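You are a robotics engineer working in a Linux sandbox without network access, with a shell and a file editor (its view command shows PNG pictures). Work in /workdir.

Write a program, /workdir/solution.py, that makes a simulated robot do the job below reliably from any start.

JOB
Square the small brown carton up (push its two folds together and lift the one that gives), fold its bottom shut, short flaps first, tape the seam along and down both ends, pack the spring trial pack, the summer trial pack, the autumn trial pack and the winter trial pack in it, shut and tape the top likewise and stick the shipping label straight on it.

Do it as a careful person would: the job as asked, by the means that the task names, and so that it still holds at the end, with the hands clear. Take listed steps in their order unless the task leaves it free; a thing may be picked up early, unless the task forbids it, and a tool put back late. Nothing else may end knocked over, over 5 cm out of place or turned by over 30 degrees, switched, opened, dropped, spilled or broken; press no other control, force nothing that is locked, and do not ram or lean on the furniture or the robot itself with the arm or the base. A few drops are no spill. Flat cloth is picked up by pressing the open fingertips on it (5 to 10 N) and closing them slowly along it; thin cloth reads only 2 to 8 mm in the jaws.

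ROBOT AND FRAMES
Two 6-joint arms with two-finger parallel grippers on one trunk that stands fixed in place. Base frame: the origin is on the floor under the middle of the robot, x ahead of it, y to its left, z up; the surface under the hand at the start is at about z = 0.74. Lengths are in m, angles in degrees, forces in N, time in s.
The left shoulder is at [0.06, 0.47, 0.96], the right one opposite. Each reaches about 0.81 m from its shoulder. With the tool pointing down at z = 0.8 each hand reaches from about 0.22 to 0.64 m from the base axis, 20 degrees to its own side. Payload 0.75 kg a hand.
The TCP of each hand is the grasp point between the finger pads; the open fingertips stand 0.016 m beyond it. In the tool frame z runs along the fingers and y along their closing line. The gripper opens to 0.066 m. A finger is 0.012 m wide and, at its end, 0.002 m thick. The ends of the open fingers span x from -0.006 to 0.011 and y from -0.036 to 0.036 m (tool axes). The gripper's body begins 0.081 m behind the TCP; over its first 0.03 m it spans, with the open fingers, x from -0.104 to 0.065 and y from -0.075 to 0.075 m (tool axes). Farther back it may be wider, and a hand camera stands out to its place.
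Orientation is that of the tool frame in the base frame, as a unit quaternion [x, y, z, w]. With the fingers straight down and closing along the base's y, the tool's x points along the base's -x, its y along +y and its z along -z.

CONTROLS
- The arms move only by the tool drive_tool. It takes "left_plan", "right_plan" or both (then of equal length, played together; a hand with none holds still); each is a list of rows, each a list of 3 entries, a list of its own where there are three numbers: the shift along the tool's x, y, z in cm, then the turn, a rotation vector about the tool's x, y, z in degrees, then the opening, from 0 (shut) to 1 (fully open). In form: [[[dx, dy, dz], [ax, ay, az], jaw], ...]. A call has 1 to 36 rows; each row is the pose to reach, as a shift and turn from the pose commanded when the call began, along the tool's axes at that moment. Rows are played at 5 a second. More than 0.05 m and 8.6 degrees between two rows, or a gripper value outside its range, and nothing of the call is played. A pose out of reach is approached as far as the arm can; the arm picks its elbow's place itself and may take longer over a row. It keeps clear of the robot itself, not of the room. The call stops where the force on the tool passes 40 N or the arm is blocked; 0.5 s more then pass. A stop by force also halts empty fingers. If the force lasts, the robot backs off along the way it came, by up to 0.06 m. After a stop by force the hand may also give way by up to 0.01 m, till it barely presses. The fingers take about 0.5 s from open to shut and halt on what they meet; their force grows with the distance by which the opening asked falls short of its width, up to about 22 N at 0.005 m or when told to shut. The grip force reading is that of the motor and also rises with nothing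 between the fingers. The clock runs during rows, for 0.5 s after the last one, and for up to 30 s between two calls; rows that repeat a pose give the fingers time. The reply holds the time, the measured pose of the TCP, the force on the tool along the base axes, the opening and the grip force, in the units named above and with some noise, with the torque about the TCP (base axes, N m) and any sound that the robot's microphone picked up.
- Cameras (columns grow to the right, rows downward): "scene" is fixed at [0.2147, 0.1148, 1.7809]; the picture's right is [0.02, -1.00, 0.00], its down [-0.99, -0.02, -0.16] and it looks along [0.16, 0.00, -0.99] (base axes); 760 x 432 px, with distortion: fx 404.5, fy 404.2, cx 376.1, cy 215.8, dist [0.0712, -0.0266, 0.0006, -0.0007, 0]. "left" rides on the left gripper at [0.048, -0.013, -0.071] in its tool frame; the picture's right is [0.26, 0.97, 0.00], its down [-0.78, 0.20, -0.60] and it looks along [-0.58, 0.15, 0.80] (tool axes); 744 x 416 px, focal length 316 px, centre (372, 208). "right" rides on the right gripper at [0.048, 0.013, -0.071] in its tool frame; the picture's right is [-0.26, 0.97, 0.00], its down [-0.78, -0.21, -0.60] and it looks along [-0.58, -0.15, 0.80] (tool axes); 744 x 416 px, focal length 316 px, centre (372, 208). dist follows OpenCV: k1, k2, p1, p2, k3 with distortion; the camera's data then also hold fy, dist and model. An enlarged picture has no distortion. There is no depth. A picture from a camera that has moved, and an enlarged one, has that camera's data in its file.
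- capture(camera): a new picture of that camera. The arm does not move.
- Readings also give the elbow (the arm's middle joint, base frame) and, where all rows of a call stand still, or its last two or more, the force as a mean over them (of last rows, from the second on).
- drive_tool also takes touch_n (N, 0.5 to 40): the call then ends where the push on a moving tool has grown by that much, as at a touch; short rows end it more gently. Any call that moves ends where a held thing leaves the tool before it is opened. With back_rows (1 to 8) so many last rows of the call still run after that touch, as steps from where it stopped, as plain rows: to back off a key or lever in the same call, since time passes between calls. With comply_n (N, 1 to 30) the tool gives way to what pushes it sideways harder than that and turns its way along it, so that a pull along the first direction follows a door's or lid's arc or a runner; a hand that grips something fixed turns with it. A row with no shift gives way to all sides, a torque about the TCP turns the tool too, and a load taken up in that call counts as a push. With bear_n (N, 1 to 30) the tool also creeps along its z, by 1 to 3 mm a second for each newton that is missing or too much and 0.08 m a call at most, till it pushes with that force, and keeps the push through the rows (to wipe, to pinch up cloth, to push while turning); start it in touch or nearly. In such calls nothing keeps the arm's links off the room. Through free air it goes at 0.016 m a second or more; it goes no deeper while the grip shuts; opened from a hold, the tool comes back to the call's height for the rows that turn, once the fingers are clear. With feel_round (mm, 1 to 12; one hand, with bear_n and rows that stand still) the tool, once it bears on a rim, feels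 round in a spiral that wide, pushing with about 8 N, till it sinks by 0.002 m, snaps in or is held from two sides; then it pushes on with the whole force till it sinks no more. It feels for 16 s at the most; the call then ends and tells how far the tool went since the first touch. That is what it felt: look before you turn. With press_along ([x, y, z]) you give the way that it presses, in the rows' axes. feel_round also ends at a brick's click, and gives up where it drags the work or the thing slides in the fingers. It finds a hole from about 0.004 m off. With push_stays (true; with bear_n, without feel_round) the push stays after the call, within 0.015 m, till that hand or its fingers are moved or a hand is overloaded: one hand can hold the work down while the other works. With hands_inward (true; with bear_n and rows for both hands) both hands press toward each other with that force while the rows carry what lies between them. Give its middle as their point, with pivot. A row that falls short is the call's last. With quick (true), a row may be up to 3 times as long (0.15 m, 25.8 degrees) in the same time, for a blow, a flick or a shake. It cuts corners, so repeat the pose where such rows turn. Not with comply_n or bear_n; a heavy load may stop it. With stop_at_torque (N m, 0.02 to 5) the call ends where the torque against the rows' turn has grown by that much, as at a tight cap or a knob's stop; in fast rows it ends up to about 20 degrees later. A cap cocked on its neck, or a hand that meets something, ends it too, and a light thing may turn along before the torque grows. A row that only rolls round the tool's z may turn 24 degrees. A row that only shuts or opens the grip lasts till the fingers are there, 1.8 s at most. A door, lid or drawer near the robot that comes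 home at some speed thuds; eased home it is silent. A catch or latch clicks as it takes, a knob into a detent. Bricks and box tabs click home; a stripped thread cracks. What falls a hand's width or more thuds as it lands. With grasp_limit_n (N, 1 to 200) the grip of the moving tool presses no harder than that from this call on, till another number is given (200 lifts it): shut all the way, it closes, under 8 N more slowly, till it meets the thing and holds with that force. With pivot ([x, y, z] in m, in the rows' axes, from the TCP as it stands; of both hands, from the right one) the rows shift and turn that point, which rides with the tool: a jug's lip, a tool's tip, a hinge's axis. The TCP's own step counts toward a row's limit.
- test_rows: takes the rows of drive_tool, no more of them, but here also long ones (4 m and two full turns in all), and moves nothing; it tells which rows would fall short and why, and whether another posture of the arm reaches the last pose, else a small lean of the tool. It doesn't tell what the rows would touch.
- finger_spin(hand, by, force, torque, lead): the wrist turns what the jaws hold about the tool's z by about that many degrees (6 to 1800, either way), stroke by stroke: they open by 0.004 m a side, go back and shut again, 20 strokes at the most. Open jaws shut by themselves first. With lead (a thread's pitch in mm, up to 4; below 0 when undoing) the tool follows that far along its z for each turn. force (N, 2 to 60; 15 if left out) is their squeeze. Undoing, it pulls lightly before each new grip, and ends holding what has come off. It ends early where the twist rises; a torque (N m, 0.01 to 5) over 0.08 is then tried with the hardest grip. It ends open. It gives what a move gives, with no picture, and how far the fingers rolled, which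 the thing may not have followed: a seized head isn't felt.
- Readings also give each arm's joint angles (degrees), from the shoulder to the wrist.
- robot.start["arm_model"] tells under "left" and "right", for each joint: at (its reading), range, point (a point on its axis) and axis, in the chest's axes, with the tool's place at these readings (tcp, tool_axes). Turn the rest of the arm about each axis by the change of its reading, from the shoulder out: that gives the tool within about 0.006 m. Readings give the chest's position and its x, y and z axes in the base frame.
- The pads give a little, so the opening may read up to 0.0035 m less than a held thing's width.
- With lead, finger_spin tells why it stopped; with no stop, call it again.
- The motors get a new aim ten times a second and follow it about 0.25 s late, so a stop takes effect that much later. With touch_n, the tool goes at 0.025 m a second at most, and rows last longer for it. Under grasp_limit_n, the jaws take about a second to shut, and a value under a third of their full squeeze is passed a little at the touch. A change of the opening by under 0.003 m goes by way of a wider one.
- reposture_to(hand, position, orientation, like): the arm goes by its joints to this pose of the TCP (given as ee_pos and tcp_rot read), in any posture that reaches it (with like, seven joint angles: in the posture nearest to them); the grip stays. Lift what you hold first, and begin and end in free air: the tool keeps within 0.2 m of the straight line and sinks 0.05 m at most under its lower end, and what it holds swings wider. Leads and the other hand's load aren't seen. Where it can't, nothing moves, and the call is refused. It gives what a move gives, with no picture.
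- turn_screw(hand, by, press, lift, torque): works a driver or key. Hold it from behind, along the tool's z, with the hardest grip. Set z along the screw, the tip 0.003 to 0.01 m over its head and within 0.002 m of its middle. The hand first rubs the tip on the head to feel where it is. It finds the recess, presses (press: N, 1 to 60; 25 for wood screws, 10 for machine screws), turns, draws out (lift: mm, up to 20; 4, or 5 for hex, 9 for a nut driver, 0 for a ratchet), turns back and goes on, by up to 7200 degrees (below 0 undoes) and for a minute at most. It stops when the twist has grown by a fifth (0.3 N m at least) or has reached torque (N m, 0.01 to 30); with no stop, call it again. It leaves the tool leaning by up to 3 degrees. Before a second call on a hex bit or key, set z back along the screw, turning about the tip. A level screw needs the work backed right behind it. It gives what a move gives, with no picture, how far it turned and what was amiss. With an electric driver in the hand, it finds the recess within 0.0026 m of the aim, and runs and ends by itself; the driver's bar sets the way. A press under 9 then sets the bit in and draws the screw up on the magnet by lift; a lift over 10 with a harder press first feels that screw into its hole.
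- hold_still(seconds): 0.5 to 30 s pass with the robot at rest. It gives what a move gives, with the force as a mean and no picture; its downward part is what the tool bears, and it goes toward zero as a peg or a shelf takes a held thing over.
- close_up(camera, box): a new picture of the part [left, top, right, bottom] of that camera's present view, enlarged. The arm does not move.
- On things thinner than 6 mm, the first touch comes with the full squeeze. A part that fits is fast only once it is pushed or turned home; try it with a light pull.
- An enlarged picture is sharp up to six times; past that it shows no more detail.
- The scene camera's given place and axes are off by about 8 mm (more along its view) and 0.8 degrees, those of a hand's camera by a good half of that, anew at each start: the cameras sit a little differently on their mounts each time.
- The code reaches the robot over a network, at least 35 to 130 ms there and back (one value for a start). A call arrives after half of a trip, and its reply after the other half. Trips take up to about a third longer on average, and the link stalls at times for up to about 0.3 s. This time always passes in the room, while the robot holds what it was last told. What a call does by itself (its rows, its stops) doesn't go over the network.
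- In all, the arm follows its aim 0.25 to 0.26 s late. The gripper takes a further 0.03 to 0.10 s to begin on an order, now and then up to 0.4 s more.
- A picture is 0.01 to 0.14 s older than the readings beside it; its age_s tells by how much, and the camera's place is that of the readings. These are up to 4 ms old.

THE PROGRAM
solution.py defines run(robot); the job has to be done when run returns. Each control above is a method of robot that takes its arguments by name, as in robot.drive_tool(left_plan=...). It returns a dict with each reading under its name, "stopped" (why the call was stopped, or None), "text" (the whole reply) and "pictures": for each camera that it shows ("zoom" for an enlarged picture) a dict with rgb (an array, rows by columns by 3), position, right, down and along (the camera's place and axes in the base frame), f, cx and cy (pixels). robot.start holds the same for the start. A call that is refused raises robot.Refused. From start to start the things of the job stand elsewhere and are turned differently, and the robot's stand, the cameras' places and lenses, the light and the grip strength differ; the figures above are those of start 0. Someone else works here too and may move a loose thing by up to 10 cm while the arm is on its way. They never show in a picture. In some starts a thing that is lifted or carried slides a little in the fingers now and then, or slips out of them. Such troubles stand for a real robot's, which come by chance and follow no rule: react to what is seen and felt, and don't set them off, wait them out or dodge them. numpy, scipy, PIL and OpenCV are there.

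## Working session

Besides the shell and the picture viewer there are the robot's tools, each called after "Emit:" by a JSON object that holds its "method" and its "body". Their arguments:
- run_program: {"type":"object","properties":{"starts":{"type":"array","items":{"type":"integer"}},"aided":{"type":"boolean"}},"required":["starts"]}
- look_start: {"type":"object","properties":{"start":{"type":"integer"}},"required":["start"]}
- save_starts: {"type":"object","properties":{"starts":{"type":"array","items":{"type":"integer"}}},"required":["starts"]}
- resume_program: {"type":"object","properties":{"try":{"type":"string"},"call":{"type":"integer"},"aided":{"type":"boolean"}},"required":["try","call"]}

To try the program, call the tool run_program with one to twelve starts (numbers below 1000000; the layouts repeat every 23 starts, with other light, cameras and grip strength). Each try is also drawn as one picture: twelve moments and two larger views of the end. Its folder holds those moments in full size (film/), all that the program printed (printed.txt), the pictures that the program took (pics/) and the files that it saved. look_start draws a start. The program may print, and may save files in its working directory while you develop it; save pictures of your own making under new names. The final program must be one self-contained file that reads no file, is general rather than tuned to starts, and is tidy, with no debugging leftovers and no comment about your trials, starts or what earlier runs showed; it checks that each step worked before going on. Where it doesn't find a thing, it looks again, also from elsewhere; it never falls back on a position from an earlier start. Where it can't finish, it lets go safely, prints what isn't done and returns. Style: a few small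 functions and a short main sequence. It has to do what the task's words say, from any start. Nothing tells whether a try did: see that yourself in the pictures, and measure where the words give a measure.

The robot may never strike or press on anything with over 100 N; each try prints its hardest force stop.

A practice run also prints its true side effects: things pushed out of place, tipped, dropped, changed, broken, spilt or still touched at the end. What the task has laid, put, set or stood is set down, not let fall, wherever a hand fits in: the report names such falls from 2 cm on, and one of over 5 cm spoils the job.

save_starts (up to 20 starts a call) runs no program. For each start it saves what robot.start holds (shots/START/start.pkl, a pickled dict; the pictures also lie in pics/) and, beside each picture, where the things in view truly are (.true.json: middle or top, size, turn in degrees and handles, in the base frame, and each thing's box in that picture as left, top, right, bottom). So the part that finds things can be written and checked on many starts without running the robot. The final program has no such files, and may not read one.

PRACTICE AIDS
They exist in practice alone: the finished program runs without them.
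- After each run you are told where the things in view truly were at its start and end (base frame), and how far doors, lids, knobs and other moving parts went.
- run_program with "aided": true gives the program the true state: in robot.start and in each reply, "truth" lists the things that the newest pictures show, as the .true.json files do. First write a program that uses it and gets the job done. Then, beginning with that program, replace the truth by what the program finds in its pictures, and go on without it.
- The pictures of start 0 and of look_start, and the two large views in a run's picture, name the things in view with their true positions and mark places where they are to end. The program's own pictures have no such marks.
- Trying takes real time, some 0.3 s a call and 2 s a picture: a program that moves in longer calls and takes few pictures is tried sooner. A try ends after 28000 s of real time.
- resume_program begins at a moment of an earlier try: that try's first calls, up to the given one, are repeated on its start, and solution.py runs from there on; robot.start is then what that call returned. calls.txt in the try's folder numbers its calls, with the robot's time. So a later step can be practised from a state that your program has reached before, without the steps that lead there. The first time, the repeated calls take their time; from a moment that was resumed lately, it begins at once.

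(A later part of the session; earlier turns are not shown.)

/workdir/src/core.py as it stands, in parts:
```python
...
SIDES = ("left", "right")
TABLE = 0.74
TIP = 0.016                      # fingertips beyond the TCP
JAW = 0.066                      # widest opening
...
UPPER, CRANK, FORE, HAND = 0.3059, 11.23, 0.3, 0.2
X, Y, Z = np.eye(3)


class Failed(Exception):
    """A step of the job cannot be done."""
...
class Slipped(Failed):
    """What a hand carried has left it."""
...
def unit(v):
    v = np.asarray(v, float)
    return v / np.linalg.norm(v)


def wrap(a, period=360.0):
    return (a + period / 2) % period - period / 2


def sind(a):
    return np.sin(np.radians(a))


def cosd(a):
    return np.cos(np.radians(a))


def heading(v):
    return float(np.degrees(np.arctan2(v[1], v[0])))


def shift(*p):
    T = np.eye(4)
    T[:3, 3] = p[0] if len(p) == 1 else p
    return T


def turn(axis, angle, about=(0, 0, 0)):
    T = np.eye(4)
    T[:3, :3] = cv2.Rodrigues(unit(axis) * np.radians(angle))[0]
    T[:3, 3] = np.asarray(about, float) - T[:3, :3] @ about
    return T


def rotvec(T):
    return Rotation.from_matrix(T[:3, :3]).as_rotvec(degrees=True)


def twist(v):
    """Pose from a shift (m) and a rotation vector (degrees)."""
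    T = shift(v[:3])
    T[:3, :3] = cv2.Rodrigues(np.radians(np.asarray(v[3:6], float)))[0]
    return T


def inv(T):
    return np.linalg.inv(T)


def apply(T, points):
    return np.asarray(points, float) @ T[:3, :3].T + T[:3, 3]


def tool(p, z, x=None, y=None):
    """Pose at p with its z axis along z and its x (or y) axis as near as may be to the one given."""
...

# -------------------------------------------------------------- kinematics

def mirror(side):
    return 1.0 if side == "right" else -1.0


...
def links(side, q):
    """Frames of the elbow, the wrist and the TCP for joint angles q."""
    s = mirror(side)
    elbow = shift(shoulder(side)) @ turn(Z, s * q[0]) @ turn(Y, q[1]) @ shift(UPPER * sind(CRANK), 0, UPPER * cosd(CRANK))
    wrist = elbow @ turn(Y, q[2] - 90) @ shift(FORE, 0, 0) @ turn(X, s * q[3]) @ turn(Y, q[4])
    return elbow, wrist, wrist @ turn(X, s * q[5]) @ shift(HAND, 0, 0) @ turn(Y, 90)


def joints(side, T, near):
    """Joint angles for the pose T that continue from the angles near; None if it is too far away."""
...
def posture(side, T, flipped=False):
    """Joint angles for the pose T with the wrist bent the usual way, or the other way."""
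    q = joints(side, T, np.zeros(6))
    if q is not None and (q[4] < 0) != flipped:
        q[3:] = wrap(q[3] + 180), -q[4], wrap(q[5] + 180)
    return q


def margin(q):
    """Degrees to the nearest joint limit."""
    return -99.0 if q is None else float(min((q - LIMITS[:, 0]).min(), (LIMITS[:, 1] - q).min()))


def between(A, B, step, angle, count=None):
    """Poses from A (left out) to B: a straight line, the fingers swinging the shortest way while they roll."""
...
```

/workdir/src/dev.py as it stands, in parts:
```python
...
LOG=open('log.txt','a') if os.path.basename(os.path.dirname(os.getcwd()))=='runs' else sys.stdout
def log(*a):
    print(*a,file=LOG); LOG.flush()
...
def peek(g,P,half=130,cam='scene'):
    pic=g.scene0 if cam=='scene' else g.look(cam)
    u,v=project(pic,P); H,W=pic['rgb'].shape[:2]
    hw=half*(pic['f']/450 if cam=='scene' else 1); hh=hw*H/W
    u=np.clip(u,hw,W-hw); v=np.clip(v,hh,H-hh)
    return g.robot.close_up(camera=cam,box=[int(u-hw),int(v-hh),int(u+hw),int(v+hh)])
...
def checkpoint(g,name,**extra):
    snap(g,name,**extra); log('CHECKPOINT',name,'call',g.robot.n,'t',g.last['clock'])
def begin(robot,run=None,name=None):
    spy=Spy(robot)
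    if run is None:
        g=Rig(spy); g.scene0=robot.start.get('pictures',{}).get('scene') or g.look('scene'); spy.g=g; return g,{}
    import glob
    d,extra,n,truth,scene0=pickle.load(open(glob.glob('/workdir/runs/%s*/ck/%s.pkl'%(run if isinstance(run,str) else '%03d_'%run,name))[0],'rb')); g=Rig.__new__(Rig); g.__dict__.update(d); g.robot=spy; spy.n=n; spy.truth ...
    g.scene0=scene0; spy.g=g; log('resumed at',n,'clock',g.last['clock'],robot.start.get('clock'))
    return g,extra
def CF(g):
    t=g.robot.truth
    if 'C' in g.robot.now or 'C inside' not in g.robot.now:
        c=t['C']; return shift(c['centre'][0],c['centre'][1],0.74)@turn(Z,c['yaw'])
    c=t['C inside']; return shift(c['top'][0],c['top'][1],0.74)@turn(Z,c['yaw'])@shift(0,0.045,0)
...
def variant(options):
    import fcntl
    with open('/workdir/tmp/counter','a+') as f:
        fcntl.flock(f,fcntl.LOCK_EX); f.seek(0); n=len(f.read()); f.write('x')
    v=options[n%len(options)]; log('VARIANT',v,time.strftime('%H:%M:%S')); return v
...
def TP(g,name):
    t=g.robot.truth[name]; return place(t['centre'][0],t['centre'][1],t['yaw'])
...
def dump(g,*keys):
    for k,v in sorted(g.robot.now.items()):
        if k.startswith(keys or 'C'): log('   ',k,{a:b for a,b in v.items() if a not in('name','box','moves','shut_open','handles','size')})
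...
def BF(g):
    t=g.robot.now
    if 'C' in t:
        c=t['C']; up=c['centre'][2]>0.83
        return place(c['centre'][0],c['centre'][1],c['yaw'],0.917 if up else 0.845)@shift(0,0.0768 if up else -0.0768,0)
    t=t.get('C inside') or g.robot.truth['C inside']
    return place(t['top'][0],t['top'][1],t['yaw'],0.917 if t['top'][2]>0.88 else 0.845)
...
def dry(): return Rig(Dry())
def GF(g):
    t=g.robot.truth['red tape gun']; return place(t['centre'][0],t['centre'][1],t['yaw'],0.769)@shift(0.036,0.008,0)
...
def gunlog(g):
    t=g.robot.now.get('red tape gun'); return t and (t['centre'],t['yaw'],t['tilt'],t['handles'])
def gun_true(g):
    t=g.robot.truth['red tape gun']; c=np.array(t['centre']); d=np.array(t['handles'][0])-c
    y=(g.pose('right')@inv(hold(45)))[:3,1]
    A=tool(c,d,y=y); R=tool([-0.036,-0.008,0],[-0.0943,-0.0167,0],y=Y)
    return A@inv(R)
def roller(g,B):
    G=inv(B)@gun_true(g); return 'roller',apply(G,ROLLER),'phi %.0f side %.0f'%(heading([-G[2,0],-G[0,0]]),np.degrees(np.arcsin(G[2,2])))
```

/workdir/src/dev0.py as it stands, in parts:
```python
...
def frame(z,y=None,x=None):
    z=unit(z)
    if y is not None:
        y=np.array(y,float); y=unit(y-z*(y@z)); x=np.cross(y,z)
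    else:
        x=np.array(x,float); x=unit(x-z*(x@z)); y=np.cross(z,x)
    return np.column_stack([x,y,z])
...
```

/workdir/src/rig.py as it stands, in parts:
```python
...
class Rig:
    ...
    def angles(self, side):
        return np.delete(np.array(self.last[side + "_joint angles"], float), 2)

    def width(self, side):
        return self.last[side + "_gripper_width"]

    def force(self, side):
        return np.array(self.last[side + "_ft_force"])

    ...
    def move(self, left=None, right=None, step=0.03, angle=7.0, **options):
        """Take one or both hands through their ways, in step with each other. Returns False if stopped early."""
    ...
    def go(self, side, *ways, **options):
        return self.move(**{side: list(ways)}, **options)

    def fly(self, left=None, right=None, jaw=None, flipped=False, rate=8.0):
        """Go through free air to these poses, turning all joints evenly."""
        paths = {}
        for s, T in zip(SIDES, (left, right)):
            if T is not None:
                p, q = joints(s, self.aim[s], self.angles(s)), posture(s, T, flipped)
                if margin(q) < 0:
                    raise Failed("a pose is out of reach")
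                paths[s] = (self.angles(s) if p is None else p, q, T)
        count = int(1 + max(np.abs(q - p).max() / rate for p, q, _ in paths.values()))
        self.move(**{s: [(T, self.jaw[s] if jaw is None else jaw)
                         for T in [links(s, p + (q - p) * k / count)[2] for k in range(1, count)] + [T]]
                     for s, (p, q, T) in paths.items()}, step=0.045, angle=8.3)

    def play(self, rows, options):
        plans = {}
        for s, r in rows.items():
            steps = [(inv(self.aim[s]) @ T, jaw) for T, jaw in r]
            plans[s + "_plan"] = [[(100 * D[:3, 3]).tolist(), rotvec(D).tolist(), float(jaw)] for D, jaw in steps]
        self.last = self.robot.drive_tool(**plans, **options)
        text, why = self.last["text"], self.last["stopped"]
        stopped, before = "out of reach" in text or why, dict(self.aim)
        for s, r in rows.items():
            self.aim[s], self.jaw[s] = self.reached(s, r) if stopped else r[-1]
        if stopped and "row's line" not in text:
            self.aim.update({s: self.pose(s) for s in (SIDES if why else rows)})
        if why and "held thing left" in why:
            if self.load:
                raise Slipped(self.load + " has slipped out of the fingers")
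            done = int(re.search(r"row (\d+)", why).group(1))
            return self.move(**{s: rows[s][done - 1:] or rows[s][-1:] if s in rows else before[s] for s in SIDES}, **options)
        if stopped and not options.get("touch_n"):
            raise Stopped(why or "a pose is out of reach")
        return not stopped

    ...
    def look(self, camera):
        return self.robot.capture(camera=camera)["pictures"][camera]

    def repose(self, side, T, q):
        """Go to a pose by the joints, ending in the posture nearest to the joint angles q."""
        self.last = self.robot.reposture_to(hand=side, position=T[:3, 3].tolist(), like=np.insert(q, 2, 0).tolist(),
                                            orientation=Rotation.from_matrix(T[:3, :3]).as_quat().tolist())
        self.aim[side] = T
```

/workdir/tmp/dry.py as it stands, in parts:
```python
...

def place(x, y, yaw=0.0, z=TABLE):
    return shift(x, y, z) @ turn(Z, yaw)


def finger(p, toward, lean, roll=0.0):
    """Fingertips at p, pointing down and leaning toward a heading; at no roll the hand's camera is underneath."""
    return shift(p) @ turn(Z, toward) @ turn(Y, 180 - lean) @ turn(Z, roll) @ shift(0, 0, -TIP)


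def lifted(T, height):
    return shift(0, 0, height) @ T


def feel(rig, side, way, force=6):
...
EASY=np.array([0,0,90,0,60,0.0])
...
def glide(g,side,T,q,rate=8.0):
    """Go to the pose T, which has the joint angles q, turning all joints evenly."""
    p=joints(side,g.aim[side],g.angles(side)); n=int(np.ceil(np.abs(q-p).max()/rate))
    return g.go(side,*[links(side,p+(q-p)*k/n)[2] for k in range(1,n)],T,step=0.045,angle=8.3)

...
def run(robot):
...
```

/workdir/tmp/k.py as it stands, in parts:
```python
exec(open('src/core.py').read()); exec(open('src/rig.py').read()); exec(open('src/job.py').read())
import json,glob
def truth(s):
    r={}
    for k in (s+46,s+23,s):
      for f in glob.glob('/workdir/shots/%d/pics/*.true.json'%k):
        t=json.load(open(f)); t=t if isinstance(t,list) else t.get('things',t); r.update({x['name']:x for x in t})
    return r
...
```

```bash
cd /workdir; cp src/job.py tmp/job_old.py; cat > src/job.py <<'EOF'


# ------------------------------------------------------------ shared moves

PARK = {"left": (0.30, 0.40, 1.05), "right": (0.30, -0.40, 1.05)}
OPENING = place(0.40, -0.06, -90)      # where both hands can work on the flat carton,
FOLDING = place(0.34, 0.005, -86)      # on its flaps
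TAPING = place(0.38, -0.11, -44)       # and along its seam


def finger(p, toward, lean, roll=0.0):
    """Fingertips at p, pointing down and leaning toward a heading; at no roll the hand's camera is underneath."""
    return shift(p) @ turn(Z, toward) @ turn(Y, 180 - lean) @ turn(Z, roll) @ shift(0, 0, -TIP)


def inward(side):
    """Heading, in the carton's frame, from a hand's own end of the carton to its middle."""
    return 90 + 90 * mirror(side)


def both(rig, pose, *ways, **options):
    """Move both hands alike; pose(side, *way) gives a hand's pose and opening for each of the ways."""
    rig.move(**{s: [pose(s, *way) for way in ways] for s in SIDES}, **options)


def feel(rig, side, way, force=6):
    """Move until something is touched; False if nothing is."""
    return not rig.go(side, shift(way) @ rig.aim[side], step=0.004, touch_n=force)


def settle(rig, side, T, tolerance=0.002):
    """Bring the measured pose to T by aiming off; returns that offset, which also holds for poses nearby."""
    for _ in range(4):
        error = T[:3, 3] - rig.pose(side)[:3, 3]
        twisted = rotvec(T @ inv(rig.pose(side)))
        if np.linalg.norm(error) < tolerance and np.linalg.norm(twisted) < 2.5:
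            break
        A = twist([0, 0, 0, *(0.7 * twisted)]) @ rig.aim[side]
        A[:3, 3] = rig.aim[side][:3, 3] + 0.9 * error
        rig.go(side, A)
    return rig.aim[side] @ inv(T)


def park(rig, *sides):
    rig.fly(**{s: finger(PARK[s], 0, 10) for s in sides or SIDES}, jaw=1.0)


def let_go(rig):
    """Ease the fingers open, draw both hands back and park them."""
    rig.load = None
    back = {s: rig.pose(s) @ shift(0, 0, -0.05) for s in SIDES}
    for ways in ({s: (rig.pose(s), min(1.0, rig.width(s) / JAW + 0.25)) for s in SIDES}, back,
                 {s: lifted(T, max(0.0, 1.03 - T[2, 3])) for s, T in back.items()}):
        try:
            rig.move(**ways, step=0.012)
        except Stopped:
            continue
    park(rig)


def persist(rig, eye, step, *arguments, tries=3):
    """Do a step; where it goes wrong, let go and start it afresh from what is then seen."""
    for left in reversed(range(tries)):
        try:
            return step(rig, eye, *arguments)
        except Failed as trouble:
            print("%s: %s" % (step.__name__.replace("_", " "), trouble))
            let_go(rig)
            if not left:
                raise


def approach(rig, find, T, hover, jaw=1.0):
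    """Bring both hands to hover(side, T) and look again, following the thing if it has been moved."""
    for _ in range(4):
        rig.fly(**{s: hover(s, T) for s in SIDES}, jaw=jaw)
        T, before = find(T), T
        if close(T, before, 0.015, 6):
            return T
    raise Failed("the carton does not stay where it was seen")


# ------------------------------------------------------------------- packs

def outline(P, size, n=5):
    """Points all over the footprint of a thing."""
    grid = np.linspace(-0.5, 0.5, n)
    return apply(P, [[a * size[0], b * size[1], 0] for a in grid for b in grid])


def gap(P, size, points):
    """Least distance on the table from the points to the footprint of a thing."""
    return np.linalg.norm(np.maximum(np.abs(apply(inv(P), points)[:, :2]) - np.array(size[:2]) / 2, 0), axis=1).min()


def strain(T):
    """How hard a pose is for the left arm: zero in the middle of its range, 100 or more out of reach."""
    q = posture("left", T)
    if margin(q) < 2:
        return 100.0
    return max(0, 45 - q[2]) + max(0, 25 - margin(q)) + max(0, 20 - q[4]) + 0.03 * abs(q[5])


def easiest(P, grips):
    """Of grips (cost, pose in the pack's frame), the pose that suits the arm best, and what it costs in all."""
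    costs = [cost + max(strain(lifted(P @ grip, h)) for h in (0, 0.06, 0.13)) for cost, grip in grips]
    return grips[int(np.argmin(costs))][1], min(costs)


def any_grips(size):
    return [(0.4 * abs(lean) + 1.5 * abs(tilt), shift(0, 0, size[2] - 0.008) @ turn(Z, way) @ turn(X, tilt) @ turn(Y, 180 - lean))
            for way in (90, -90) for lean in range(-50, 51, 10) for tilt in (0, -5, 5, -10, 10, -14, 14)]


def packing_grips(size):
    """Upright and off the pack's middle, so that the gripper's body fits between the carton's short flaps."""
    return [(0, turn(Z, way) @ shift(0.022, 0, size[2]) @ turn(Y, 180)) for way in (90, -90)]


def take_pack(rig, eye, name, grips):
    """Lift a pack with the left hand; returns its size and the grip."""
    P, size = eye.pack(name)
    for _ in range(4):
        grip, cost = easiest(P, grips(size))
        if cost >= 100:
            raise Failed("the %s pack is out of reach" % name)
        rig.fly(lifted(P @ grip, 0.13), jaw=1.0)
        rig.go("left", lifted(P @ grip, 0.06))
        P, before = eye.pack_by_hand(name, P, size), P
        if close(P, before, 0.03, 20):
            break
        rig.go("left", lifted(rig.aim["left"], 0.07))
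    settle(rig, "left", lifted(P @ grip, 0.04))
    if feel(rig, "left", -0.04 * Z, 14):
        raise Failed("a finger has come down on the %s pack" % name)
    rig.go("left", 0.0)
    if abs(rig.width("left") - size[0]) > 0.008:
        raise Failed("the %s pack is not between the fingers" % name)
    rig.load = "the %s pack" % name
    rig.go("left", lifted(rig.aim["left"], 0.03), lifted(rig.aim["left"], 0.075), step=0.015)
    return size, grip


def free_spot(others, size, grip):
    """A place on the left of the table with room for the fingers, clear of the other things."""
    points = np.vstack([outline(P, s) for P, s in others])

    def room(P):
        ys = outline(P, size, 2)[:, 1]
        return min(gap(P, size + [0.035, 0, 0], points), 0.485 - ys.max(), ys.min() - 0.19, 0.03)

    spots = [place(x, y, yaw) for x in np.arange(0.27, 0.58, 0.02) for y in np.arange(0.23, 0.46, 0.02) for yaw in range(-180, 180, 30)]
    spots = [P for P in spots if strain(P @ grip) < 30 and strain(P @ packing_grips(size)[0][1]) < 30]
    return max(spots, key=lambda P: 1000 * room(P) - strain(P @ grip))


def in_the_way(P, size):
    corners = outline(P, size, 2)
    return corners[:, 1].min() < 0.185 and corners[:, 0].min() < 0.53 or easiest(P, packing_grips(size))[1] > 35


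def set_aside(rig, eye, name):
    """Move a pack that lies where the carton needs room, or that is too far off to be packed from there."""
    if not in_the_way(*eye.pack(name)):
        return
    others = [eye.pack(n) for n in PACKS if n != name] + [(eye.label(), (0.20, 0.13))]
    size, grip = take_pack(rig, eye, name, any_grips)
    T = free_spot(others, size, grip) @ grip
    rig.go("left", lifted(rig.aim["left"], 0.02))
    rig.fly(lifted(T, 0.095))
    rig.go("left", lifted(T, 0.02), step=0.02)
    settle(rig, "left", lifted(T, 0.02), 0.004)
    feel(rig, "left", -0.03 * Z)
    rig.load = None
    rig.go("left", 1.0)
    rig.go("left", lifted(rig.aim["left"], 0.1), step=0.025)
    park(rig, "left")


def spread_flap(rig, eye):
    """Bend the far long flap outward, while the other hand holds the near one, so that the gripper fits in."""
    def at(side, B, out, z, jaw=0.4):
        return B @ finger([0, -mirror(side) * (HINGE[1] + out), z], inward(side), 25 if side == "right" else 38, 180), jaw

    if eye.box(UPRIGHT, OPEN)[1]["far"] < -12:
        return
    B = approach(rig, lambda B: eye.box(B, OPEN)[0], eye.box(UPRIGHT, OPEN)[0], lambda s, B: at(s, B, 0, 0.14)[0])
    for far, near, step in (([(0, 0.09, 1), (0, 0.048, 1)], [(0, 0.09, 1), (0, 0.028, 1)], 0.015),
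                            ([(0.012, 0.047), (0.042, 0.038), (0.066, 0.022), (0.066, 0.022)], [(0.012, 0.028), (0.038, 0.028), (0.045, 0.028)], 0.008),
                            ([(0.042, 0.038), (0.022, 0.046), (0.022, 0.12, 0.8)], [(0.02, 0.028), (0, 0.03), (0, 0.12, 0.8)], 0.012)):
        rig.move([at("left", B, *w) for w in far], [at("right", B, *w) for w in near], step=step)
    park(rig)
    if eye.box(B, OPEN)[1]["far"] > -12:
        raise Failed("the long flap has not stayed open")


def pack(rig, eye, name, piles):
    """Set a pack on the lower of the two piles (their heights) at the carton's ends."""
    end = min(piles, key=piles.get)
    if eye.packed(name):
        piles[end] += PACK[2]
        return
    B = eye.box(UPRIGHT, OPEN)[0]
    size, _ = take_pack(rig, eye, name, packing_grips)
    low = 0.004 - HEIGHT + piles[end] + size[2]

    def at(u, z):
        v = np.interp(z, [-0.047, 0.013], [0.002, 0.014])
        return B @ shift(0, v, z) @ turn(Z, 90 + 90 * end) @ shift(0.022 - u, 0, 0) @ turn(Y, 180)

    rig.go("left", lifted(rig.aim["left"], 0.15), step=0.025)
    rig.fly(at(0.035, 0.15))
    off = settle(rig, "left", at(0.035, 0.135), 0.003)
    rig.go("left", off @ at(0.035, low + 0.09), off @ at(0.035, low + 0.055), step=0.018)
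    rig.go("left", off @ at(0.058, low + 0.048), off @ at(0.058, low + 0.02), off @ at(0.058, low), None, step=0.01)
    rig.load = None
    rig.go("left", 1.0)
    rig.go("left", off @ at(0.056, low + 0.03), off @ at(0.04, low + 0.06), off @ at(0.04, 0.14), step=0.02)
    park(rig, "left")
    if not eye.packed(name):
        raise Failed("the %s pack is not in the carton" % name)
    piles[end] += size[2]


# --------------------------------------------------- squaring the carton up

def drag_flat(rig, eye):
    """Press on the flat carton with both hands and slide it to where it is opened."""
    for _ in range(5):
        C = eye.flat()
        if close(C, OPENING, 0.02, 6):
            return
        by = np.clip(wrap(heading(OPENING[:3, 0]) - heading(C[:3, 0])), -52, 52)

        def at(side, C, t, z):
            a, b = apply(C, [0.075, 0, 0.012]), apply(OPENING, [0.075, 0, 0.012])
            toward = 90 * mirror(side) + by * (t - 0.5)
            return finger(a + t * (b - a) + [-0.1 * cosd(toward), -0.1 * sind(toward), z], 50 * mirror(side), 25)

        C = approach(rig, eye.flat, C, lambda s, C: at(s, C, 0, 0.1), 0.0)
        both(rig, at, (C, 0, 0.018))
        depth = {}
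        for s in SIDES:
            if not feel(rig, s, -0.045 * Z):
                raise Failed("the flat carton is not under the fingers")
            depth[s] = rig.aim[s][2, 3] - at(s, C, 0, 0)[2, 3] - 0.002
        both(rig, lambda s, t: at(s, C, t, depth[s]), *[(t,) for t in np.linspace(0, 1, 7)], (1,), step=0.012)
        both(rig, at, (C, 1, 0.1))
        park(rig)
    raise Failed("the flat carton has not followed the hands")


def square_up(rig, eye):
    """Block the left fold, push the right one toward it and lift it until the carton has gone past square."""
    C, start = eye.tube()
    if start > 65:
        return
    if start < 8:
        drag_flat(rig, eye)
        C, start = eye.flat(), 0
    level = dict.fromkeys(SIDES, 0.004)
    lean0 = variant([15, 25, 35])

    def block(C, push, up, lean=lean0):
        return C @ finger([-LENGTH / 2 + push, 0, level["left"] + up], 0, lean, -90)

    def lift(C, angle, push, up, lean=10):
        fold = np.array([LENGTH / 2 + WIDTH * cosd(angle), 0, WIDTH * sind(angle)])
        return C @ finger(fold - push * unit(fold + LENGTH / 2 * X) + (level["right"] + up) * Z, 180, lean, 90)

    def hover(side, C, up=0.1):
        return block(C, -0.02, up) if side == "left" else shift(0.02 * C[:3, 0]) @ lift(C, start, 0, up - start * 0.0004)

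    C = approach(rig, lambda C: eye.tube(C)[0], C, hover, 0.0)
    both(rig, hover, (C, 0.02))
    for s in SIDES if start == 0 else ["left"]:
        if not feel(rig, s, -0.045 * Z):
            raise Failed("the table is not under the fingers")
        level[s] += rig.aim[s][2, 3] - hover(s, C, 0)[2, 3] + (0.003 if s == "right" else 0)
    path = np.array([[0, 0.022, lean0, 0.034, 0, 10], [10, 0.022, lean0, 0.034, -0.004, 10], [20, 0.022, lean0, 0.034, -0.008, 10],
                     [30, 0.02, 30, 0.03, -0.012, 10], [45, 0.015, 35, 0.025, -0.012, 10], [60, 0.012, 39, 0.02, -0.012, 5],
                     [72, 0.01, 42, 0.016, -0.012, 0], [85, 0.008, 42, 0.01, -0.022, -12]])
    for a, push, lean, press, up, tilt in path[path[:, 0] >= start]:
        rig.move(block(C, push, 0, lean), lift(C, a, press, up, tilt), step=0.008, angle=4); eye.note(a)
    rig.go("left", block(C, -0.04, 0.015, 42), block(C, -0.12, 0.11, 30), step=0.015)
    rig.go("right", *[lift(C, a, 0.005, -0.022, -20) for a in (100, 115, 130)], step=0.008, angle=4); eye.note(130)
    rig.go("right", lift(C, 110, 0, -0.01, -15), lift(C, 90, -0.005, 0, -5), lift(C, 70, -0.02, 0), lift(C, 70, -0.02, 0.08), step=0.012)
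    park(rig)
    if eye.tube(C)[1] < 65:
        raise Failed("the carton has sprung back")


def stand_on_end(rig, eye):
    """Take the squared carton by its two near short flaps and stand it up with these flaps on top."""
    def middle(C=None):
        C, angle = eye.tube(C)
        return C @ shift(0.085 * cosd(angle), 0, 0.076)

    def grip(side, M, back=0.0, jaw=0.0):
        return M @ finger([mirror(side) * 0.11, -0.092, 0.012], 90 + 12 * mirror(side), 62) @ shift(0, 0, -back), jaw

    M = approach(rig, lambda M: middle(lifted(M, -0.076)), middle(), lambda s, M: grip(s, lifted(M, 0.1), 0.07)[0])
    both(rig, grip, (lifted(M, 0.01), 0.045, 1.0))
    both(rig, grip, (lifted(M, 0.005), 0, 1.0), step=0.012)
    rig.move(0.0, 0.0)
    foot = FLAP + HEIGHT / 2
    goal = lifted(FOLDING, foot)
    swing = [lifted(T, TABLE + 0.03 + foot * sind(a) + WIDTH / 2 * cosd(a) - T[2, 3]) @ turn(X, -a)
             for T, a in zip(between(M, goal, 1, 1, 6), range(15, 91, 15))]
    both(rig, grip, (lifted(M, 0.04),), *[(T,) for T in swing], step=0.015, angle=5)
    both(rig, grip, (lifted(goal, 0.003) @ turn(X, -90),), step=0.008)
    rig.move(1.0, 1.0)
    both(rig, grip, (lifted(goal, 0.07) @ turn(X, -90), 0.03, 1.0), step=0.015)
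    park(rig)


# -------------------------------------------------------- moving the carton

def bring(rig, eye, B, state, goal, reach=0.02, angle=7):
    """Pinch the carton by its end walls and shift it until it stands at the goal; returns where it stands."""
    full = B[2, 3] < UPSIDE_DOWN[2, 3] - 0.01 and state != OPEN
    squeeze, up = (0.02, 0.006) if full else (0.013, 0.015)

    def pinch(side, B, inset, up=0.0):
        lean, swing, roll = (42, 15, 180) if side == "right" else (30, 0, 0)
        wall = [mirror(side) * (HINGE[0] + BOARD / 2 - inset), 0, 0]
        return B @ shift(0, 0, up - HEIGHT / 2) @ turn(X, swing) @ finger(wall, inward(side), lean, roll)

    B = eye.box(B, state)[0]
    goal = aim = lifted(goal, B[2, 3] - goal[2, 3])
    for _ in range(3):
        if close(B, goal, reach, angle):
            return B
        B = approach(rig, lambda B: eye.box(B, state)[0], B, lambda s, B: pinch(s, B, -0.04, 0.13))
        both(rig, pinch, (B, -0.025))
        both(rig, pinch, (B, squeeze), step=0.008)
        both(rig, pinch, *[(T, squeeze, up) for T in [B] + between(B, aim, 1, 10)], (aim, squeeze), step=0.012, angle=5)
        both(rig, pinch, (aim, 0), (aim, -0.028), step=0.008)
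        both(rig, pinch, (aim, -0.028, 0.13))
        park(rig)
        B = eye.box(aim, state)[0]
        aim = shift(np.clip(goal[:3, 3] - B[:3, 3], -0.02, 0.02) / 2) @ goal
    if not close(B, goal, 2 * reach, 2 * angle):
        raise Failed("the carton has not followed the hands")
    return B


def turn_over(rig, eye):
    """Pinch the end walls between the shut fingertips, lift the carton and roll it onto its taped bottom."""
    def pinch(side, M, angle, inset=0.018):
        wall = [mirror(side) * (HINGE[0] + BOARD / 2 - inset), 0, 0]
        return M @ turn(X, -angle) @ finger(wall, inward(side), 90 - 38 * cosd(angle), 90 * mirror(side))

    B = bring(rig, eye, UPSIDE_DOWN, SHUT, FOLDING)
    B = approach(rig, lambda B: eye.box(B, SHUT)[0], B, lambda s, B: pinch(s, lifted(B, 0.044), 0, -0.045), 0.0)
    start, end = B @ shift(0, -0.003, -0.061), shift(-0.005, 0.02, 0.07) @ FOLDING
    high = lifted(end, 0.105)
    both(rig, pinch, (start, 0, -0.025))
    both(rig, pinch, (start, 0), step=0.008)
    both(rig, pinch, (lifted(start, 0.025), 0), (high, 0), step=0.02)
    both(rig, pinch, *[(high, a) for a in np.linspace(0, 180, 27)[1:]], angle=8.5)
    both(rig, pinch, (lifted(end, 0.03), 180), step=0.02)
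    both(rig, pinch, (end, 180), (end, 180, 0), (end, 180, -0.025), step=0.008)
    both(rig, pinch, (lifted(end, 0.17), 180, -0.05))
    park(rig)


# ------------------------------------------------------------------- flaps

def edge_grip(side, B, angle, u=0.085, jaw=0.0):
    """A hand on its own end of a long flap that is folded by the angle: the left takes the far flap."""
    m = mirror(side)
    return B @ shift(0, -m * HINGE[1], 0) @ turn(X, -m * angle) @ finger([m * u, 0, 0.05], inward(side), 78, 180), jaw


def fold_short_flaps(rig, eye, B, give):
    """Push both short flaps down; the right hand, astride the near long flap, then rolls that over them."""
    def left(B, u, z, jaw=1.0):
        return B @ finger([-u, 0.03 - jaw * JAW / 2, z], 0, 55, 180), jaw

    def right(B, u, z, jaw=1.0, angle=0):
        return B @ shift(0, -HINGE[1], z) @ turn(X, -angle) @ finger([u, 0, 0.0003 * angle], 180, 48, 180), jaw

    def push(side, B, a, up=0.0, out=0.0):
        u, z = HINGE[0] + out - 0.04 * sind(a) + 0.004 * cosd(a), 0.04 * cosd(a) + 0.004 * sind(a) - 0.005
        return (left if side == "left" else right)(B, u, z + up)

    B = approach(rig, lambda B: eye.box(B, OPEN)[0], B, lambda s, B: push(s, B, 0, 0.09, 0.035)[0])
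    both(rig, push, (B, 0, 0.01, 0.025))
    both(rig, push, (B, 0, 0.008), (B, 25, 0.005), (B, 50), (B, 75, -0.002), (B, 90, -0.01), step=0.008); eye.note("short")
    rig.move([left(B, 0.07, -0.011, j) for j in (0.8, 0.6, 0.4, 0.2, 0, 0)] + [left(B, 0.066, -0.018 - give, 0)],
             [right(B, 0.073, -0.007 - give, j) for j in (0.85, 0.7, 0.55, 0.4, 0.25, 0.16)] + [right(B, 0.074, -0.012 - give, 0.16)], step=0.008)
    rig.go("right", right(B, 0.074, -0.015 - give, 0.16, 32), right(B, 0.074, -0.01 - give, 0.16, 50), 0.05, step=0.008, angle=5); eye.note("tucked")
    rig.go("left", left(B, 0.085, 0.015, 0), left(B, 0.14, 0.04, 0), step=0.015)
    return B, [right(B, 0.074, -0.012 - give, 0.12, 34), right(B, 0.074, -0.005, 0.16, 18), right(B, 0.08, 0.012, 0.4, 18)]


def fold_long_flaps(rig, eye, B, far, unroll):
    """Roll both long flaps down by their ends and press them flat, so that their creases give."""
    def grips(side, *angles):
        return [edge_grip(side, B, a) for a in angles]

    def press(v, z, jaw=1.0):
        return B @ finger([-0.03, v, z], 0, 30, 180), jaw

    rig.go("left", edge_grip("left", B, far, 0.145, 0.8), step=0.015)
    rig.go("left", edge_grip("left", B, far, jaw=0.8), 0.0, step=0.012)
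    if not 0.001 < rig.width("left") < 0.012:
        raise Failed("the far long flap is not between the fingers")
    rig.go("left", *grips("left", *np.linspace(far, 42, 5)[1:]), step=0.008, angle=6)
    rig.move(grips("left", 50, 55), unroll + [edge_grip("right", B, 18, 0.088, 0.55), 0.0], step=0.012); eye.note("out")
    rig.move(grips("left", 55, 55, 55, 65, 75, 84), grips("right", 20, 35, 50, 62, 72, 78), step=0.008, angle=6); eye.note("near")
    rig.go("left", *grips("left", 65, 42), 0.3, edge_grip("left", B, 42, 0.14, 0.3), step=0.012)
    rig.go("left", (lifted(edge_grip("left", B, 20, 0.14)[0], 0.04), 1.0), press(0.014, 0.09), press(0.014, 0.05), step=0.02)
    rig.go("left", press(0.004, 0.03), press(0, 0.014, 0.8), press(0, 0.004, 0.65), step=0.008); eye.note("on")
    rig.move([None, press(0, -0.006, 0.6), press(0, -0.024, 0.6), None],
             [0.15, edge_grip("right", B, 78, 0.115, 0.15), edge_grip("right", B, 78, 0.15, 0.15)], step=0.008); eye.note("both")
    rig.move([press(0, 0, 0.7), press(0, 0.03, 0.9), press(0, 0.1)], [(lifted(edge_grip("right", B, 45, 0.19)[0], 0.05), 1.0)], step=0.012)
    park(rig)


def fold_flaps(rig, eye, B):
    """Fold the flaps that are on top, the short ones first; the long ones spring back halfway and hold them."""
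    B = bring(rig, eye, B, OPEN, FOLDING, 0.035, 14)
    far = eye.box(B, OPEN)[1]["far"]
    B, unroll = fold_short_flaps(rig, eye, B, 0.006 if B[2, 3] > UPRIGHT[2, 3] + 0.01 else 0.0)
    fold_long_flaps(rig, eye, B, far, unroll)
    flaps = eye.box(B, FOLDED)[1]
    if min(flaps["left"], flaps["right"]) < 75 or min(flaps["near"], flaps["far"]) < 33:
        raise Failed("the flaps have not stayed folded")


# -------------------------------------------------------------------- tape

def gun_grip(G):
    """The pose and posture that take the gun's handle, turned a little where that keeps the wrist off its limits."""
    options = []
    for by in range(-20, 21, 4):
        T = turn(Z, by, apply(G, HANDLE)) @ G @ holding(42)
        for near in ([0, 0, 90, 50, -30, 130], [0, 0, 90, 130, 30, 50]):
            q = [np.array(near, float)]
            for h in (0, 0.04, 0.08, 0.12):
                q.append(joints("right", lifted(T, h), q[-1]) if q[-1] is not None else None)
            if q[-1] is not None and q[1][3] > 0 and q[1][5] > -10:
                options.append((min(20, *[min(margin(p), abs(p[4])) for p in q[1:]]) - 0.4 * abs(by), T, q[3]))
    if not options:
        raise Failed("the tape gun is out of reach")
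    return max(options, key=lambda o: o[0])[1:]


def holding(droop):
    """The tool's pose in the gun's frame."""
    return tool(HANDLE, [sind(droop), 0, -cosd(droop)], x=X)


class Gun:
    """The tape gun in the right hand, steered by its roller in the carton's frame."""

    def __init__(self, rig, eye):
        self.rig, self.B, self.off = rig, None, np.zeros(3)
        self.roller = apply(inv(holding(45)), ROLLER)
        G = eye.gun()
        for _ in range(4):
            T, q = gun_grip(G)
            rig.repose("right", lifted(T, 0.08), q)
            G, before = eye.gun_by_hand(G), G
            if close(G, before, 0.025, 10):
                break
        self.rest = turn(Z, heading(G[:3, 0]) - heading(before[:3, 0]), G[:3, 3]) @ shift(G[:3, 3] - before[:3, 3]) @ T
        settle(rig, "right", lifted(self.rest, 0.05))
        rig.go("right", lifted(rig.aim["right"], -0.05), step=0.012)
        rig.go("right", 0.0)
        if not 0.017 < rig.width("right") < 0.027:
            raise Failed("the tape gun's handle is not between the fingers")
        rig.load = "the tape gun"
        rig.go("right", lifted(self.rest, 0.06), step=0.01)
        rig.go("right", lifted(self.rest, 0.2), step=0.02)
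        self.posture = rig.angles("right")

    def put_back(self):
        rig, high = self.rig, lifted(self.rest, 0.2)
        rig.glide(right=(high, joints("right", high, self.posture)), rate=6)
        rig.go("right", lifted(self.rest, 0.04), step=0.02)
        rig.load = None
        rig.go("right", lifted(self.rest, -0.003), None, step=0.006)
        rig.go("right", 1.0)
        rig.go("right", lifted(self.rest, 0.12), step=0.015)
        T = finger(PARK["right"], 0, 10)
        rig.repose("right", T, posture("right", T))

    def pose(self, p, pitch):
        """The tool's pose that has the roller at p and the gun pitched forward by so many degrees."""
        T = self.B @ turn(Y, pitch) @ tool([0, 0, 0], -Y, x=-Z) @ holding(45)
        return shift(apply(self.B, p) - apply(T, self.roller)) @ T

    def now(self):
        return apply(inv(self.B) @ self.rig.pose("right"), self.roller)

    def learn(self, axis, value):
        """The roller is known to be at this value along one of the carton's axes."""
        self.roller = self.roller + self.rig.pose("right")[:3, :3].T @ self.B[:3, axis] * (value - self.now()[axis])

    def to(self, u, z, pitch, press=(0, 0), tries=2, step=0.006):
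        """Roll to a place on the seam's plane, aiming beyond it by press and correcting the sag in the other directions."""
        free = np.array([press[0] == 0, 1, press[1] == 0])
        for k in range(tries + 1):
            self.rig.go("right", self.pose(self.off + [u + press[0], 0, z + press[1]], pitch), step=step, angle=5)
            error = ([u, 0, z] - self.now()) * free
            if np.abs(error).max() > 0.04:
                raise Failed("the tape gun is caught")
            if np.abs(error).max() < 0.004 or k == tries:
                break
            self.off = np.clip(self.off + 0.8 * error, -0.025, 0.025)


def hold_shut(rig, eye, B):
    """Press both long flaps flat with the left fingers astride the seam; returns where the carton then stands."""
    def astride(B, z):
        return B @ finger([-0.07, 0, z], 0, 36)

    rig.fly(astride(B, 0.12), jaw=1.0)
    B = eye.box(B, FOLDED)[0]
    rig.go("left", astride(B, 0.065))
    off = settle(rig, "left", astride(B, 0.065))
    rig.go("left", off @ astride(B, 0.025), (off @ astride(B, 0.012), 0.75), (off @ astride(B, 0), 0.55), astride(B, -0.021), step=0.006)
    B, flaps = eye.box(B, SHUT)
    if min(flaps["near"], flaps["far"]) < 80:
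        raise Failed("the long flaps are not pressed flat")
    return B


def lay_tape(rig, eye, gun):
    """Roll the tape up the right end wall, along the seam and down the left end wall."""
    B, wall, top = gun.B, HINGE[0] + BOARD / 2 + 0.0115, 0.0135
    gun.to(wall + 0.035, -0.058, 20, step=0.02); eye.note("beside", gun)
    gun.learn(1, eye.roll(B))
    gun.to(wall + 0.035, -0.058, 20)
    for u in np.arange(wall - 0.01, wall - 0.075, -0.007):
        gun.to(u + 0.036, -0.058, 20, (-0.036, 0), 0)
        if gun.now()[0] - u - gun.off[0] > 0.021:
            break
    else:
        raise Failed("the roller has not met the end wall")
    gun.learn(0, wall - 0.012); eye.note("wall", gun)
    press = (-0.036 - gun.off[0], 0)
    gun.to(wall, -0.025, 20, press, 1)
    for z in np.arange(-0.012, 0.05, 0.007):
        gun.to(wall, z, 20, press, 0); eye.note("climb", gun)
        if gun.now()[0] < wall - 0.023:
            break
    gun.learn(2, top + 0.005)
    gun.to(0.085, top, 10, (0, -0.022), 0); eye.note("top", gun)
    gun.to(0.01, top, -8, (0, -0.022), 1)
    gun.learn(2, top - 0.002); eye.note("half", gun)
    rig.go("left", lifted(rig.aim["left"], 0.07), step=0.008)
    aside = B @ finger([-0.03, 0.052, 0.015], -65, 50)
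    rig.go("left", (lifted(aside, 0.025), 0.0))
    settle(rig, "left", aside)
    rig.go("left", lifted(rig.aim["left"], -0.042), step=0.006)
    gun.to(-0.105, top, -15, (0, -0.022), 1); eye.note("end", gun)
    gun.to(-0.108, 0.022, -25, tries=0)
    gun.to(-0.14, 0.012, -60)
    gun.to(-0.135, -0.008, -60, tries=1)
    gun.to(-wall, -0.008, -60, (0.035, 0), 0); eye.note("far wall", gun)
    gun.to(-wall, -0.058, -60, (0.035, 0), 1); eye.note("down", gun)
    gun.to(-0.15, -0.055, -60, tries=0)
    gun.to(-0.16, 0.07, -45, tries=0, step=0.015)


def tape_seam(rig, eye, B):
    B = bring(rig, eye, B, FOLDED, TAPING)
    gun = Gun(rig, eye)
    try:
        gun.B = B
        T = gun.pose([0.17, 0, 0.05], 10)
        rig.glide(right=(T, joints("right", T, EASY)), rate=6)
        gun.B = hold_shut(rig, eye, B)
        lay_tape(rig, eye, gun)
    finally:
        rig.go("left", lifted(rig.pose("left"), 0.08), step=0.012)
        park(rig, "left")
        if rig.load:
            u = gun.now()[0]
            gun.to(u + 0.02 * np.sign(u), 0.1, -20, tries=0, step=0.02)
            gun.to(0.17, 0.1, 0, tries=0, step=0.03)
            gun.put_back()
    if not eye.taped(gun.B):
        raise Failed("the tape does not cover the seam and both ends")


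# ------------------------------------------------------------------- label

def take_label(rig, eye):
    """Pinch the end of the label that stands out of the feeder and draw the label off."""
    def pinch(L, x, z=0.0):
        return L @ finger([x - LABEL[0] / 2, 0, z], 0, 70, -90)

    L = eye.label()
    for _ in range(4):
        rig.fly(pinch(L, -0.05, 0.08), jaw=0.6)
        L, before = eye.label(L), L
        if close(L, before, 0.015, 6):
            break
    rig.go("left", pinch(L, -0.025))
    off = settle(rig, "left", pinch(L, -0.025))
    rig.go("left", off @ pinch(L, 0.018), 0.0, step=0.01); eye.note("pinched")
    rig.go("left", off @ pinch(L, -0.045, 0.015), off @ pinch(L, -0.1, 0.06), off @ pinch(L, -0.11, 0.16), step=0.01)


def stick_label(rig, eye):
    """Lay the label along the top, hold it down with the right hand while the left lets go, and rub it on."""
    B = eye.box(UPRIGHT, SHUT)[0]
    L = B @ shift(0, 0.028, BOARD / 2)

    def hold(x, z):
        return L @ finger([0.018 - LABEL[0] / 2 + x, 0, z], 0, 70, -90)

    def rub(x, y, z, jaw=0.6):
        return L @ finger([x, y, z], 180, 25, 180), jaw

    take_label(rig, eye)
    rig.fly(hold(0.02, 0.1))
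    off = settle(rig, "left", hold(0.02, 0.085)); eye.note("hover")
    rig.go("left", off @ hold(0.02, 0.06), off @ hold(0.006, 0.03), off @ hold(0, 0.008), step=0.006); eye.note("laid")
    rig.fly(right=rub(0.035, 0, 0.08)[0], jaw=0.6)
    rig.go("right", rub(0.035, 0, 0.02))
    rig.go("right", rub(0.035, 0, -0.012), rub(0.015, 0, -0.012), step=0.006); eye.note("held")
    rig.go("left", 0.2, off @ hold(-0.04, 0.006), step=0.005); eye.note("out")
    rig.go("left", off @ hold(-0.06, 0.1))
    park(rig, "left"); eye.note("alone")
    rig.go("right", rub(-0.055, 0, -0.012), rub(-0.055, 0, 0.025), step=0.008); eye.note("rubbed")
    rig.go("right", rub(0, 0, 0.08))
    park(rig, "right"); eye.note("end")


# --------------------------------------------------------------------- job

def steps():
    piles = {1: 0.0, -1: 0.0}
    return ([("making room", set_aside, name) for name in PACKS]
            + [("squaring the carton up", square_up), ("standing it on end", stand_on_end),
               ("folding the bottom", fold_flaps, UPSIDE_DOWN), ("taping the bottom", tape_seam, UPSIDE_DOWN),
               ("turning it over", turn_over), ("opening the top", spread_flap)]
            + [("packing the %s pack" % name, pack, name, piles) for name in PACKS]
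            + [("folding the top", fold_flaps, UPRIGHT), ("taping the top", tape_seam, UPRIGHT), ("sticking the label on", stick_label)])
EOF
python3 - <<'EOF'
s=open('src/core.py').read()
s=s.replace('''# -------------------------------------------------------------- kinematics''','''def place(x, y, yaw=0.0, z=TABLE):
    return shift(x, y, z) @ turn(Z, yaw)


def lifted(T, height):
    return shift(0, 0, height) @ T


def close(A, B, distance, angle):
    return np.linalg.norm(A[:2, 3] - B[:2, 3]) < distance and abs(wrap(heading(A[:3, 0]) - heading(B[:3, 0]))) < angle


# -------------------------------------------------------------- kinematics''')
s=s.replace("X, Y, Z = np.eye(3)\n","X, Y, Z = np.eye(3)\nEASY = np.array([0, 0, 90, 0, 60, 0.0])\n")
open('src/core.py','w').write(s)
s=open('src/rig.py').read()
a=s.index("    def fly("); b=s.index("    def play(")
s=s[:a]+'''    def glide(self, jaw=None, rate=8.0, **goals):
        """Go through free air to a goal (pose, joint angles) for one or both hands, turning all joints evenly."""
        starts = {s: joints(s, self.aim[s], self.angles(s)) for s in goals}
        starts = {s: self.angles(s) if q is None else q for s, q in starts.items()}
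        if any(margin(q) < 0 for _, q in goals.values()):
            raise Failed("a pose is out of reach")
        count = int(1 + max(np.abs(q - starts[s]).max() / rate for s, (_, q) in goals.items()))
        paths = {s: [links(s, starts[s] + (q - starts[s]) * k / count)[2] for k in range(1, count)] + [T] for s, (T, q) in goals.items()}
        self.move(**{s: [(T, self.jaw[s] if jaw is None else jaw) for T in path] for s, path in paths.items()}, step=0.045, angle=8.3)

    def fly(self, left=None, right=None, jaw=None):
        self.glide(jaw, **{s: (T, posture(s, T)) for s, T in zip(SIDES, (left, right)) if T is not None})

'''+s[b:]
s=s.replace('''            if self.load:
                raise Slipped(self.load + " has slipped out of the fingers")''','''            if self.load:
                load, self.load = self.load, None
                raise Slipped(load + " has slipped out of the fingers")''')
open('src/rig.py','w').write(s)
open('src/things.py','w').write('''

# ------------------------------------------------------------------ things

LENGTH, WIDTH, HEIGHT, FLAP, BOARD = 0.22, 0.15, 0.101, 0.075, 0.0035
HINGE = (0.1118, 0.0768)               # from the carton's middle to the hinges of its short and its long flaps
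UPRIGHT = place(0.34, 0, -90, TABLE + HEIGHT + 0.004)           # frames at the height of the upper hinges
UPSIDE_DOWN = place(0.34, 0, -90, TABLE + HEIGHT + FLAP + 0.001)
OPEN, FOLDED, SHUT = "open", "folded", "shut"
PACKS = ("spring", "summer", "autumn", "winter")
PACK = np.array([0.052, 0.09, 0.04])
LABEL = (0.114, 0.076)
HANDLE, ROLLER = np.array([-0.078, -0.024, 0]), np.array([0.106, -0.06, 0])     # from the middle of the gun's roll
''')
EOF
cat > src/aided.py <<'EOF'
class TrueEye:
    """aided stand-in for the eye: takes the same pictures, answers from the truth"""
    def __init__(s,g): s.g=g; s.n=0; s.last=None; os.makedirs('data',exist_ok=True)
    def keep(s,tag,pic,**k):
        g=s.g; p=dict(pic); p['rgb']=cv2.imencode('.png',pic['rgb'])[1]
        pickle.dump(dict(tag=tag,pic=p,now=g.robot.now,truth=dict(g.robot.truth),last={a:b for a,b in g.last.items() if a not in('pictures','truth')},aim=g.aim,**k),open('data/%04d_%s.pkl'%(g.robot.n,tag),'wb'))
    def zoom(s,tag,P,half=135,**k): s.keep(tag,peek(s.g,P,half)['pictures']['zoom'],**k)
    def scene(s,tag):
        if s.last!=s.g.robot.n: s.keep(tag,s.g.look('scene')); s.last=s.g.robot.n
    def pack(s,name):
        s.scene('scene'); t=s.g.robot.truth[name+' trial pack']
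        if t['tilt']>20: log('TILTED',t)
        return TP(s.g,name+' trial pack'),PACK
    def pack_by_hand(s,name,P,size):
        s.keep('handpack',s.g.look('left'),name=name,guess=P)
        if name+' trial pack' not in s.g.robot.now: s.scene('scene')
        Q=TP(s.g,name+' trial pack'); return Q
    def packed(s,name):
        B=s.box(UPRIGHT,OPEN)[0]; p=apply(inv(B),s.g.robot.truth[name+' trial pack']['centre'])
        if abs(p[0])<0.11 and abs(p[1])<0.07: log(name,'in at',p.round(3),s.g.robot.truth[name+' trial pack']['tilt']); return True
    def flat(s,C=None): return s.tube(C)[0]
    def tube(s,C=None):
        if C is None: s.scene('scene')
        s.zoom('tube',apply(CF(s.g),[0.05,0,0.04]),165); C=CF(s.g); a=wall(s.g); log('  tube',C[:2,3].round(3),round(heading(C[:3,0])),round(a)); return C,a
    def flaps(s):
        t=s.g.robot.now; up=BF(s.g)[2,3]>0.88; w='bottom' if up else 'top'
        names=dict(left='left',right='right',near='front' if up else 'back',far='back' if up else 'front')
        return {k:s.g.robot.truth.get('C %s %s flap'%(n,w),{}).get('now',0) for k,n in names.items()}
    def box(s,B,state):
        if s.last==('box',s.g.robot.n): return BF(s.g),s.flaps()
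        c=s.g.robot.truth.get('C') or s.g.robot.truth['C inside']
        s.zoom('box',(BF(s.g)[:3,3] if c.get('tilt',0)>45 else B[:3,3]),state=state,guess=B); s.last=('box',s.g.robot.n)
        B2=BF(s.g); f=s.flaps(); c=s.g.robot.now.get('C',{}); log('  box #%d'%s.g.robot.n,state,B2[:3,3].round(3),round(heading(B2[:3,0])),{k[0]:round(v) for k,v in f.items()},'wall',round(wall(s.g)),'tilt',c.get('tilt'))
        if abs(B2[2,3]-B[2,3])>0.01 or abs(c.get('tilt',90)-90)>8 or wall(s.g)<65: raise Failed('the carton does not stand as it should')
        return B2,f
    def gun(s):
        s.scene('scene'); s.zoom('gun',GF(s.g)[:3,3],90); log('  gun',gunlog(s.g)); return GF(s.g)
    def gun_by_hand(s,G):
        s.keep('handgun',s.g.look('right'),guess=G); return GF(s.g)
    def roll(s,B):
        s.zoom('roll',apply(B,[0.1,0,0]),110,B=B); s.keep('leftroll',s.g.look('left'),B=B); return apply(inv(B)@gun_true(s.g),ROLLER)[1]
    def taped(s,B):
        B,f=s.box(B,SHUT)
        return min(f['near'],f['far'])>85
    def label(s,L=None):
        s.scene('scene'); t=s.g.robot.truth['shipping label']; s.zoom('label',t['centre'],80); s.last=s.g.robot.n
        t=s.g.robot.truth['shipping label']; return place(t['centre'][0],t['centre'][1],t['yaw']+90,t['centre'][2])
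    def note(s,tag,gun=None):
        g=s.g; t=g.robot.truth
        s.zoom('note',apply(CF(g),[0.03,0,0.06]) if not isinstance(tag,str) else BF(g)[:3,3],135,note=tag); F=[g.force(h).round(0).astype(int) for h in SIDES]
        if not isinstance(tag,str): log('   ',tag,round(wall(g)),CF(g)[:2,3].round(3),round(heading(CF(g)[:3,0])),*F); return
        B=BF(g); x=''
        if gun: x=' '.join(map(str,[*[np.round(v,3) if not isinstance(v,str) else v for v in roller(g,B)[1:]],'read',gun.now().round(3),'off',gun.off.round(3)]))
        elif tag in('pinched','hover','laid','held','alone','rubbed','end') or tag=='out' and 'label' in g.task:
            l=t['shipping label']; x='label %s %s %s'%(apply(inv(B),l['centre']).round(3),round(wrap(l['yaw']+90-heading(B[:3,0]))),l['tilt'])
        log('   ',tag,'#%d'%g.robot.n,B[:2,3].round(3),round(heading(B[:3,0])),[round(v) for v in s.flaps().values()],*F,x)
def job(robot,run=None,ck=None,stop=None,Eye=TrueEye,tries=2):
    g,x=begin(robot,run,ck); eye=Eye(g); todo=steps(); first=x.get('k',0)
    for t in todo:
        if t[1] is pack and 'piles' in x: t[3].update(x['piles'])
    if not run: park(g)
    for k,(what,step,*a) in list(enumerate(todo))[first:stop]:
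        g.task=what; checkpoint(g,'s%d'%k,k=k,piles=todo[10][3]); log('==',k,what)
        try: persist(g,eye,step,*a,tries=tries)
        except Failed as e: log('GAVE UP',what,e); return
    checkpoint(g,'s%d'%(k+1),k=k+1,piles=todo[10][3]); log('FINISHED',g.last['clock'])
def print(*a,**k):
    import builtins; builtins.print(*a,**k)
    if not k and LOG is not sys.stdout: log('PRINT',*a)
EOF
sed -i "s/log('CHECKPOINT',name,'call',g.robot.n,'t',g.last\['clock'\])/log('CK',name,'call',g.robot.n,'t',g.last['clock'])/" src/dev.py
cat > b.sh <<'EOF'
#!/bin/bash
# build solution.py for an experiment: b.sh 'job(robot,...)'
cd /workdir; rm -f tmp/counter; cat src/core.py src/things.py src/rig.py $(ls src/eye.py 2>/dev/null) src/job.py src/dev.py src/aided.py > solution.py; printf "def run(robot):\n    $1\n" >> solution.py; python3 -m py_compile solution.py && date
EOF
cat > d.sh <<'EOF'
#!/bin/bash
cd /workdir; cat src/core.py src/things.py src/rig.py $(ls src/eye.py 2>/dev/null) src/job.py src/dev.py > tmp/dry.py; echo "$1" >> tmp/dry.py; python3 tmp/dry.py
EOF
./d.sh "
g=dry(); G=Gun.__new__(Gun); G.rig=g; G.B=lifted(TAPING,0.177); G.roller=apply(inv(holding(45)),ROLLER)
print(np.abs(G.pose([0.1,0,0.02],20)-gun_at(apply(G.B,[0.1,0,0.02]),-G.B[:3,0],20)@hold(45)).max())"
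```

```text
2.7755575615628914e-17
```

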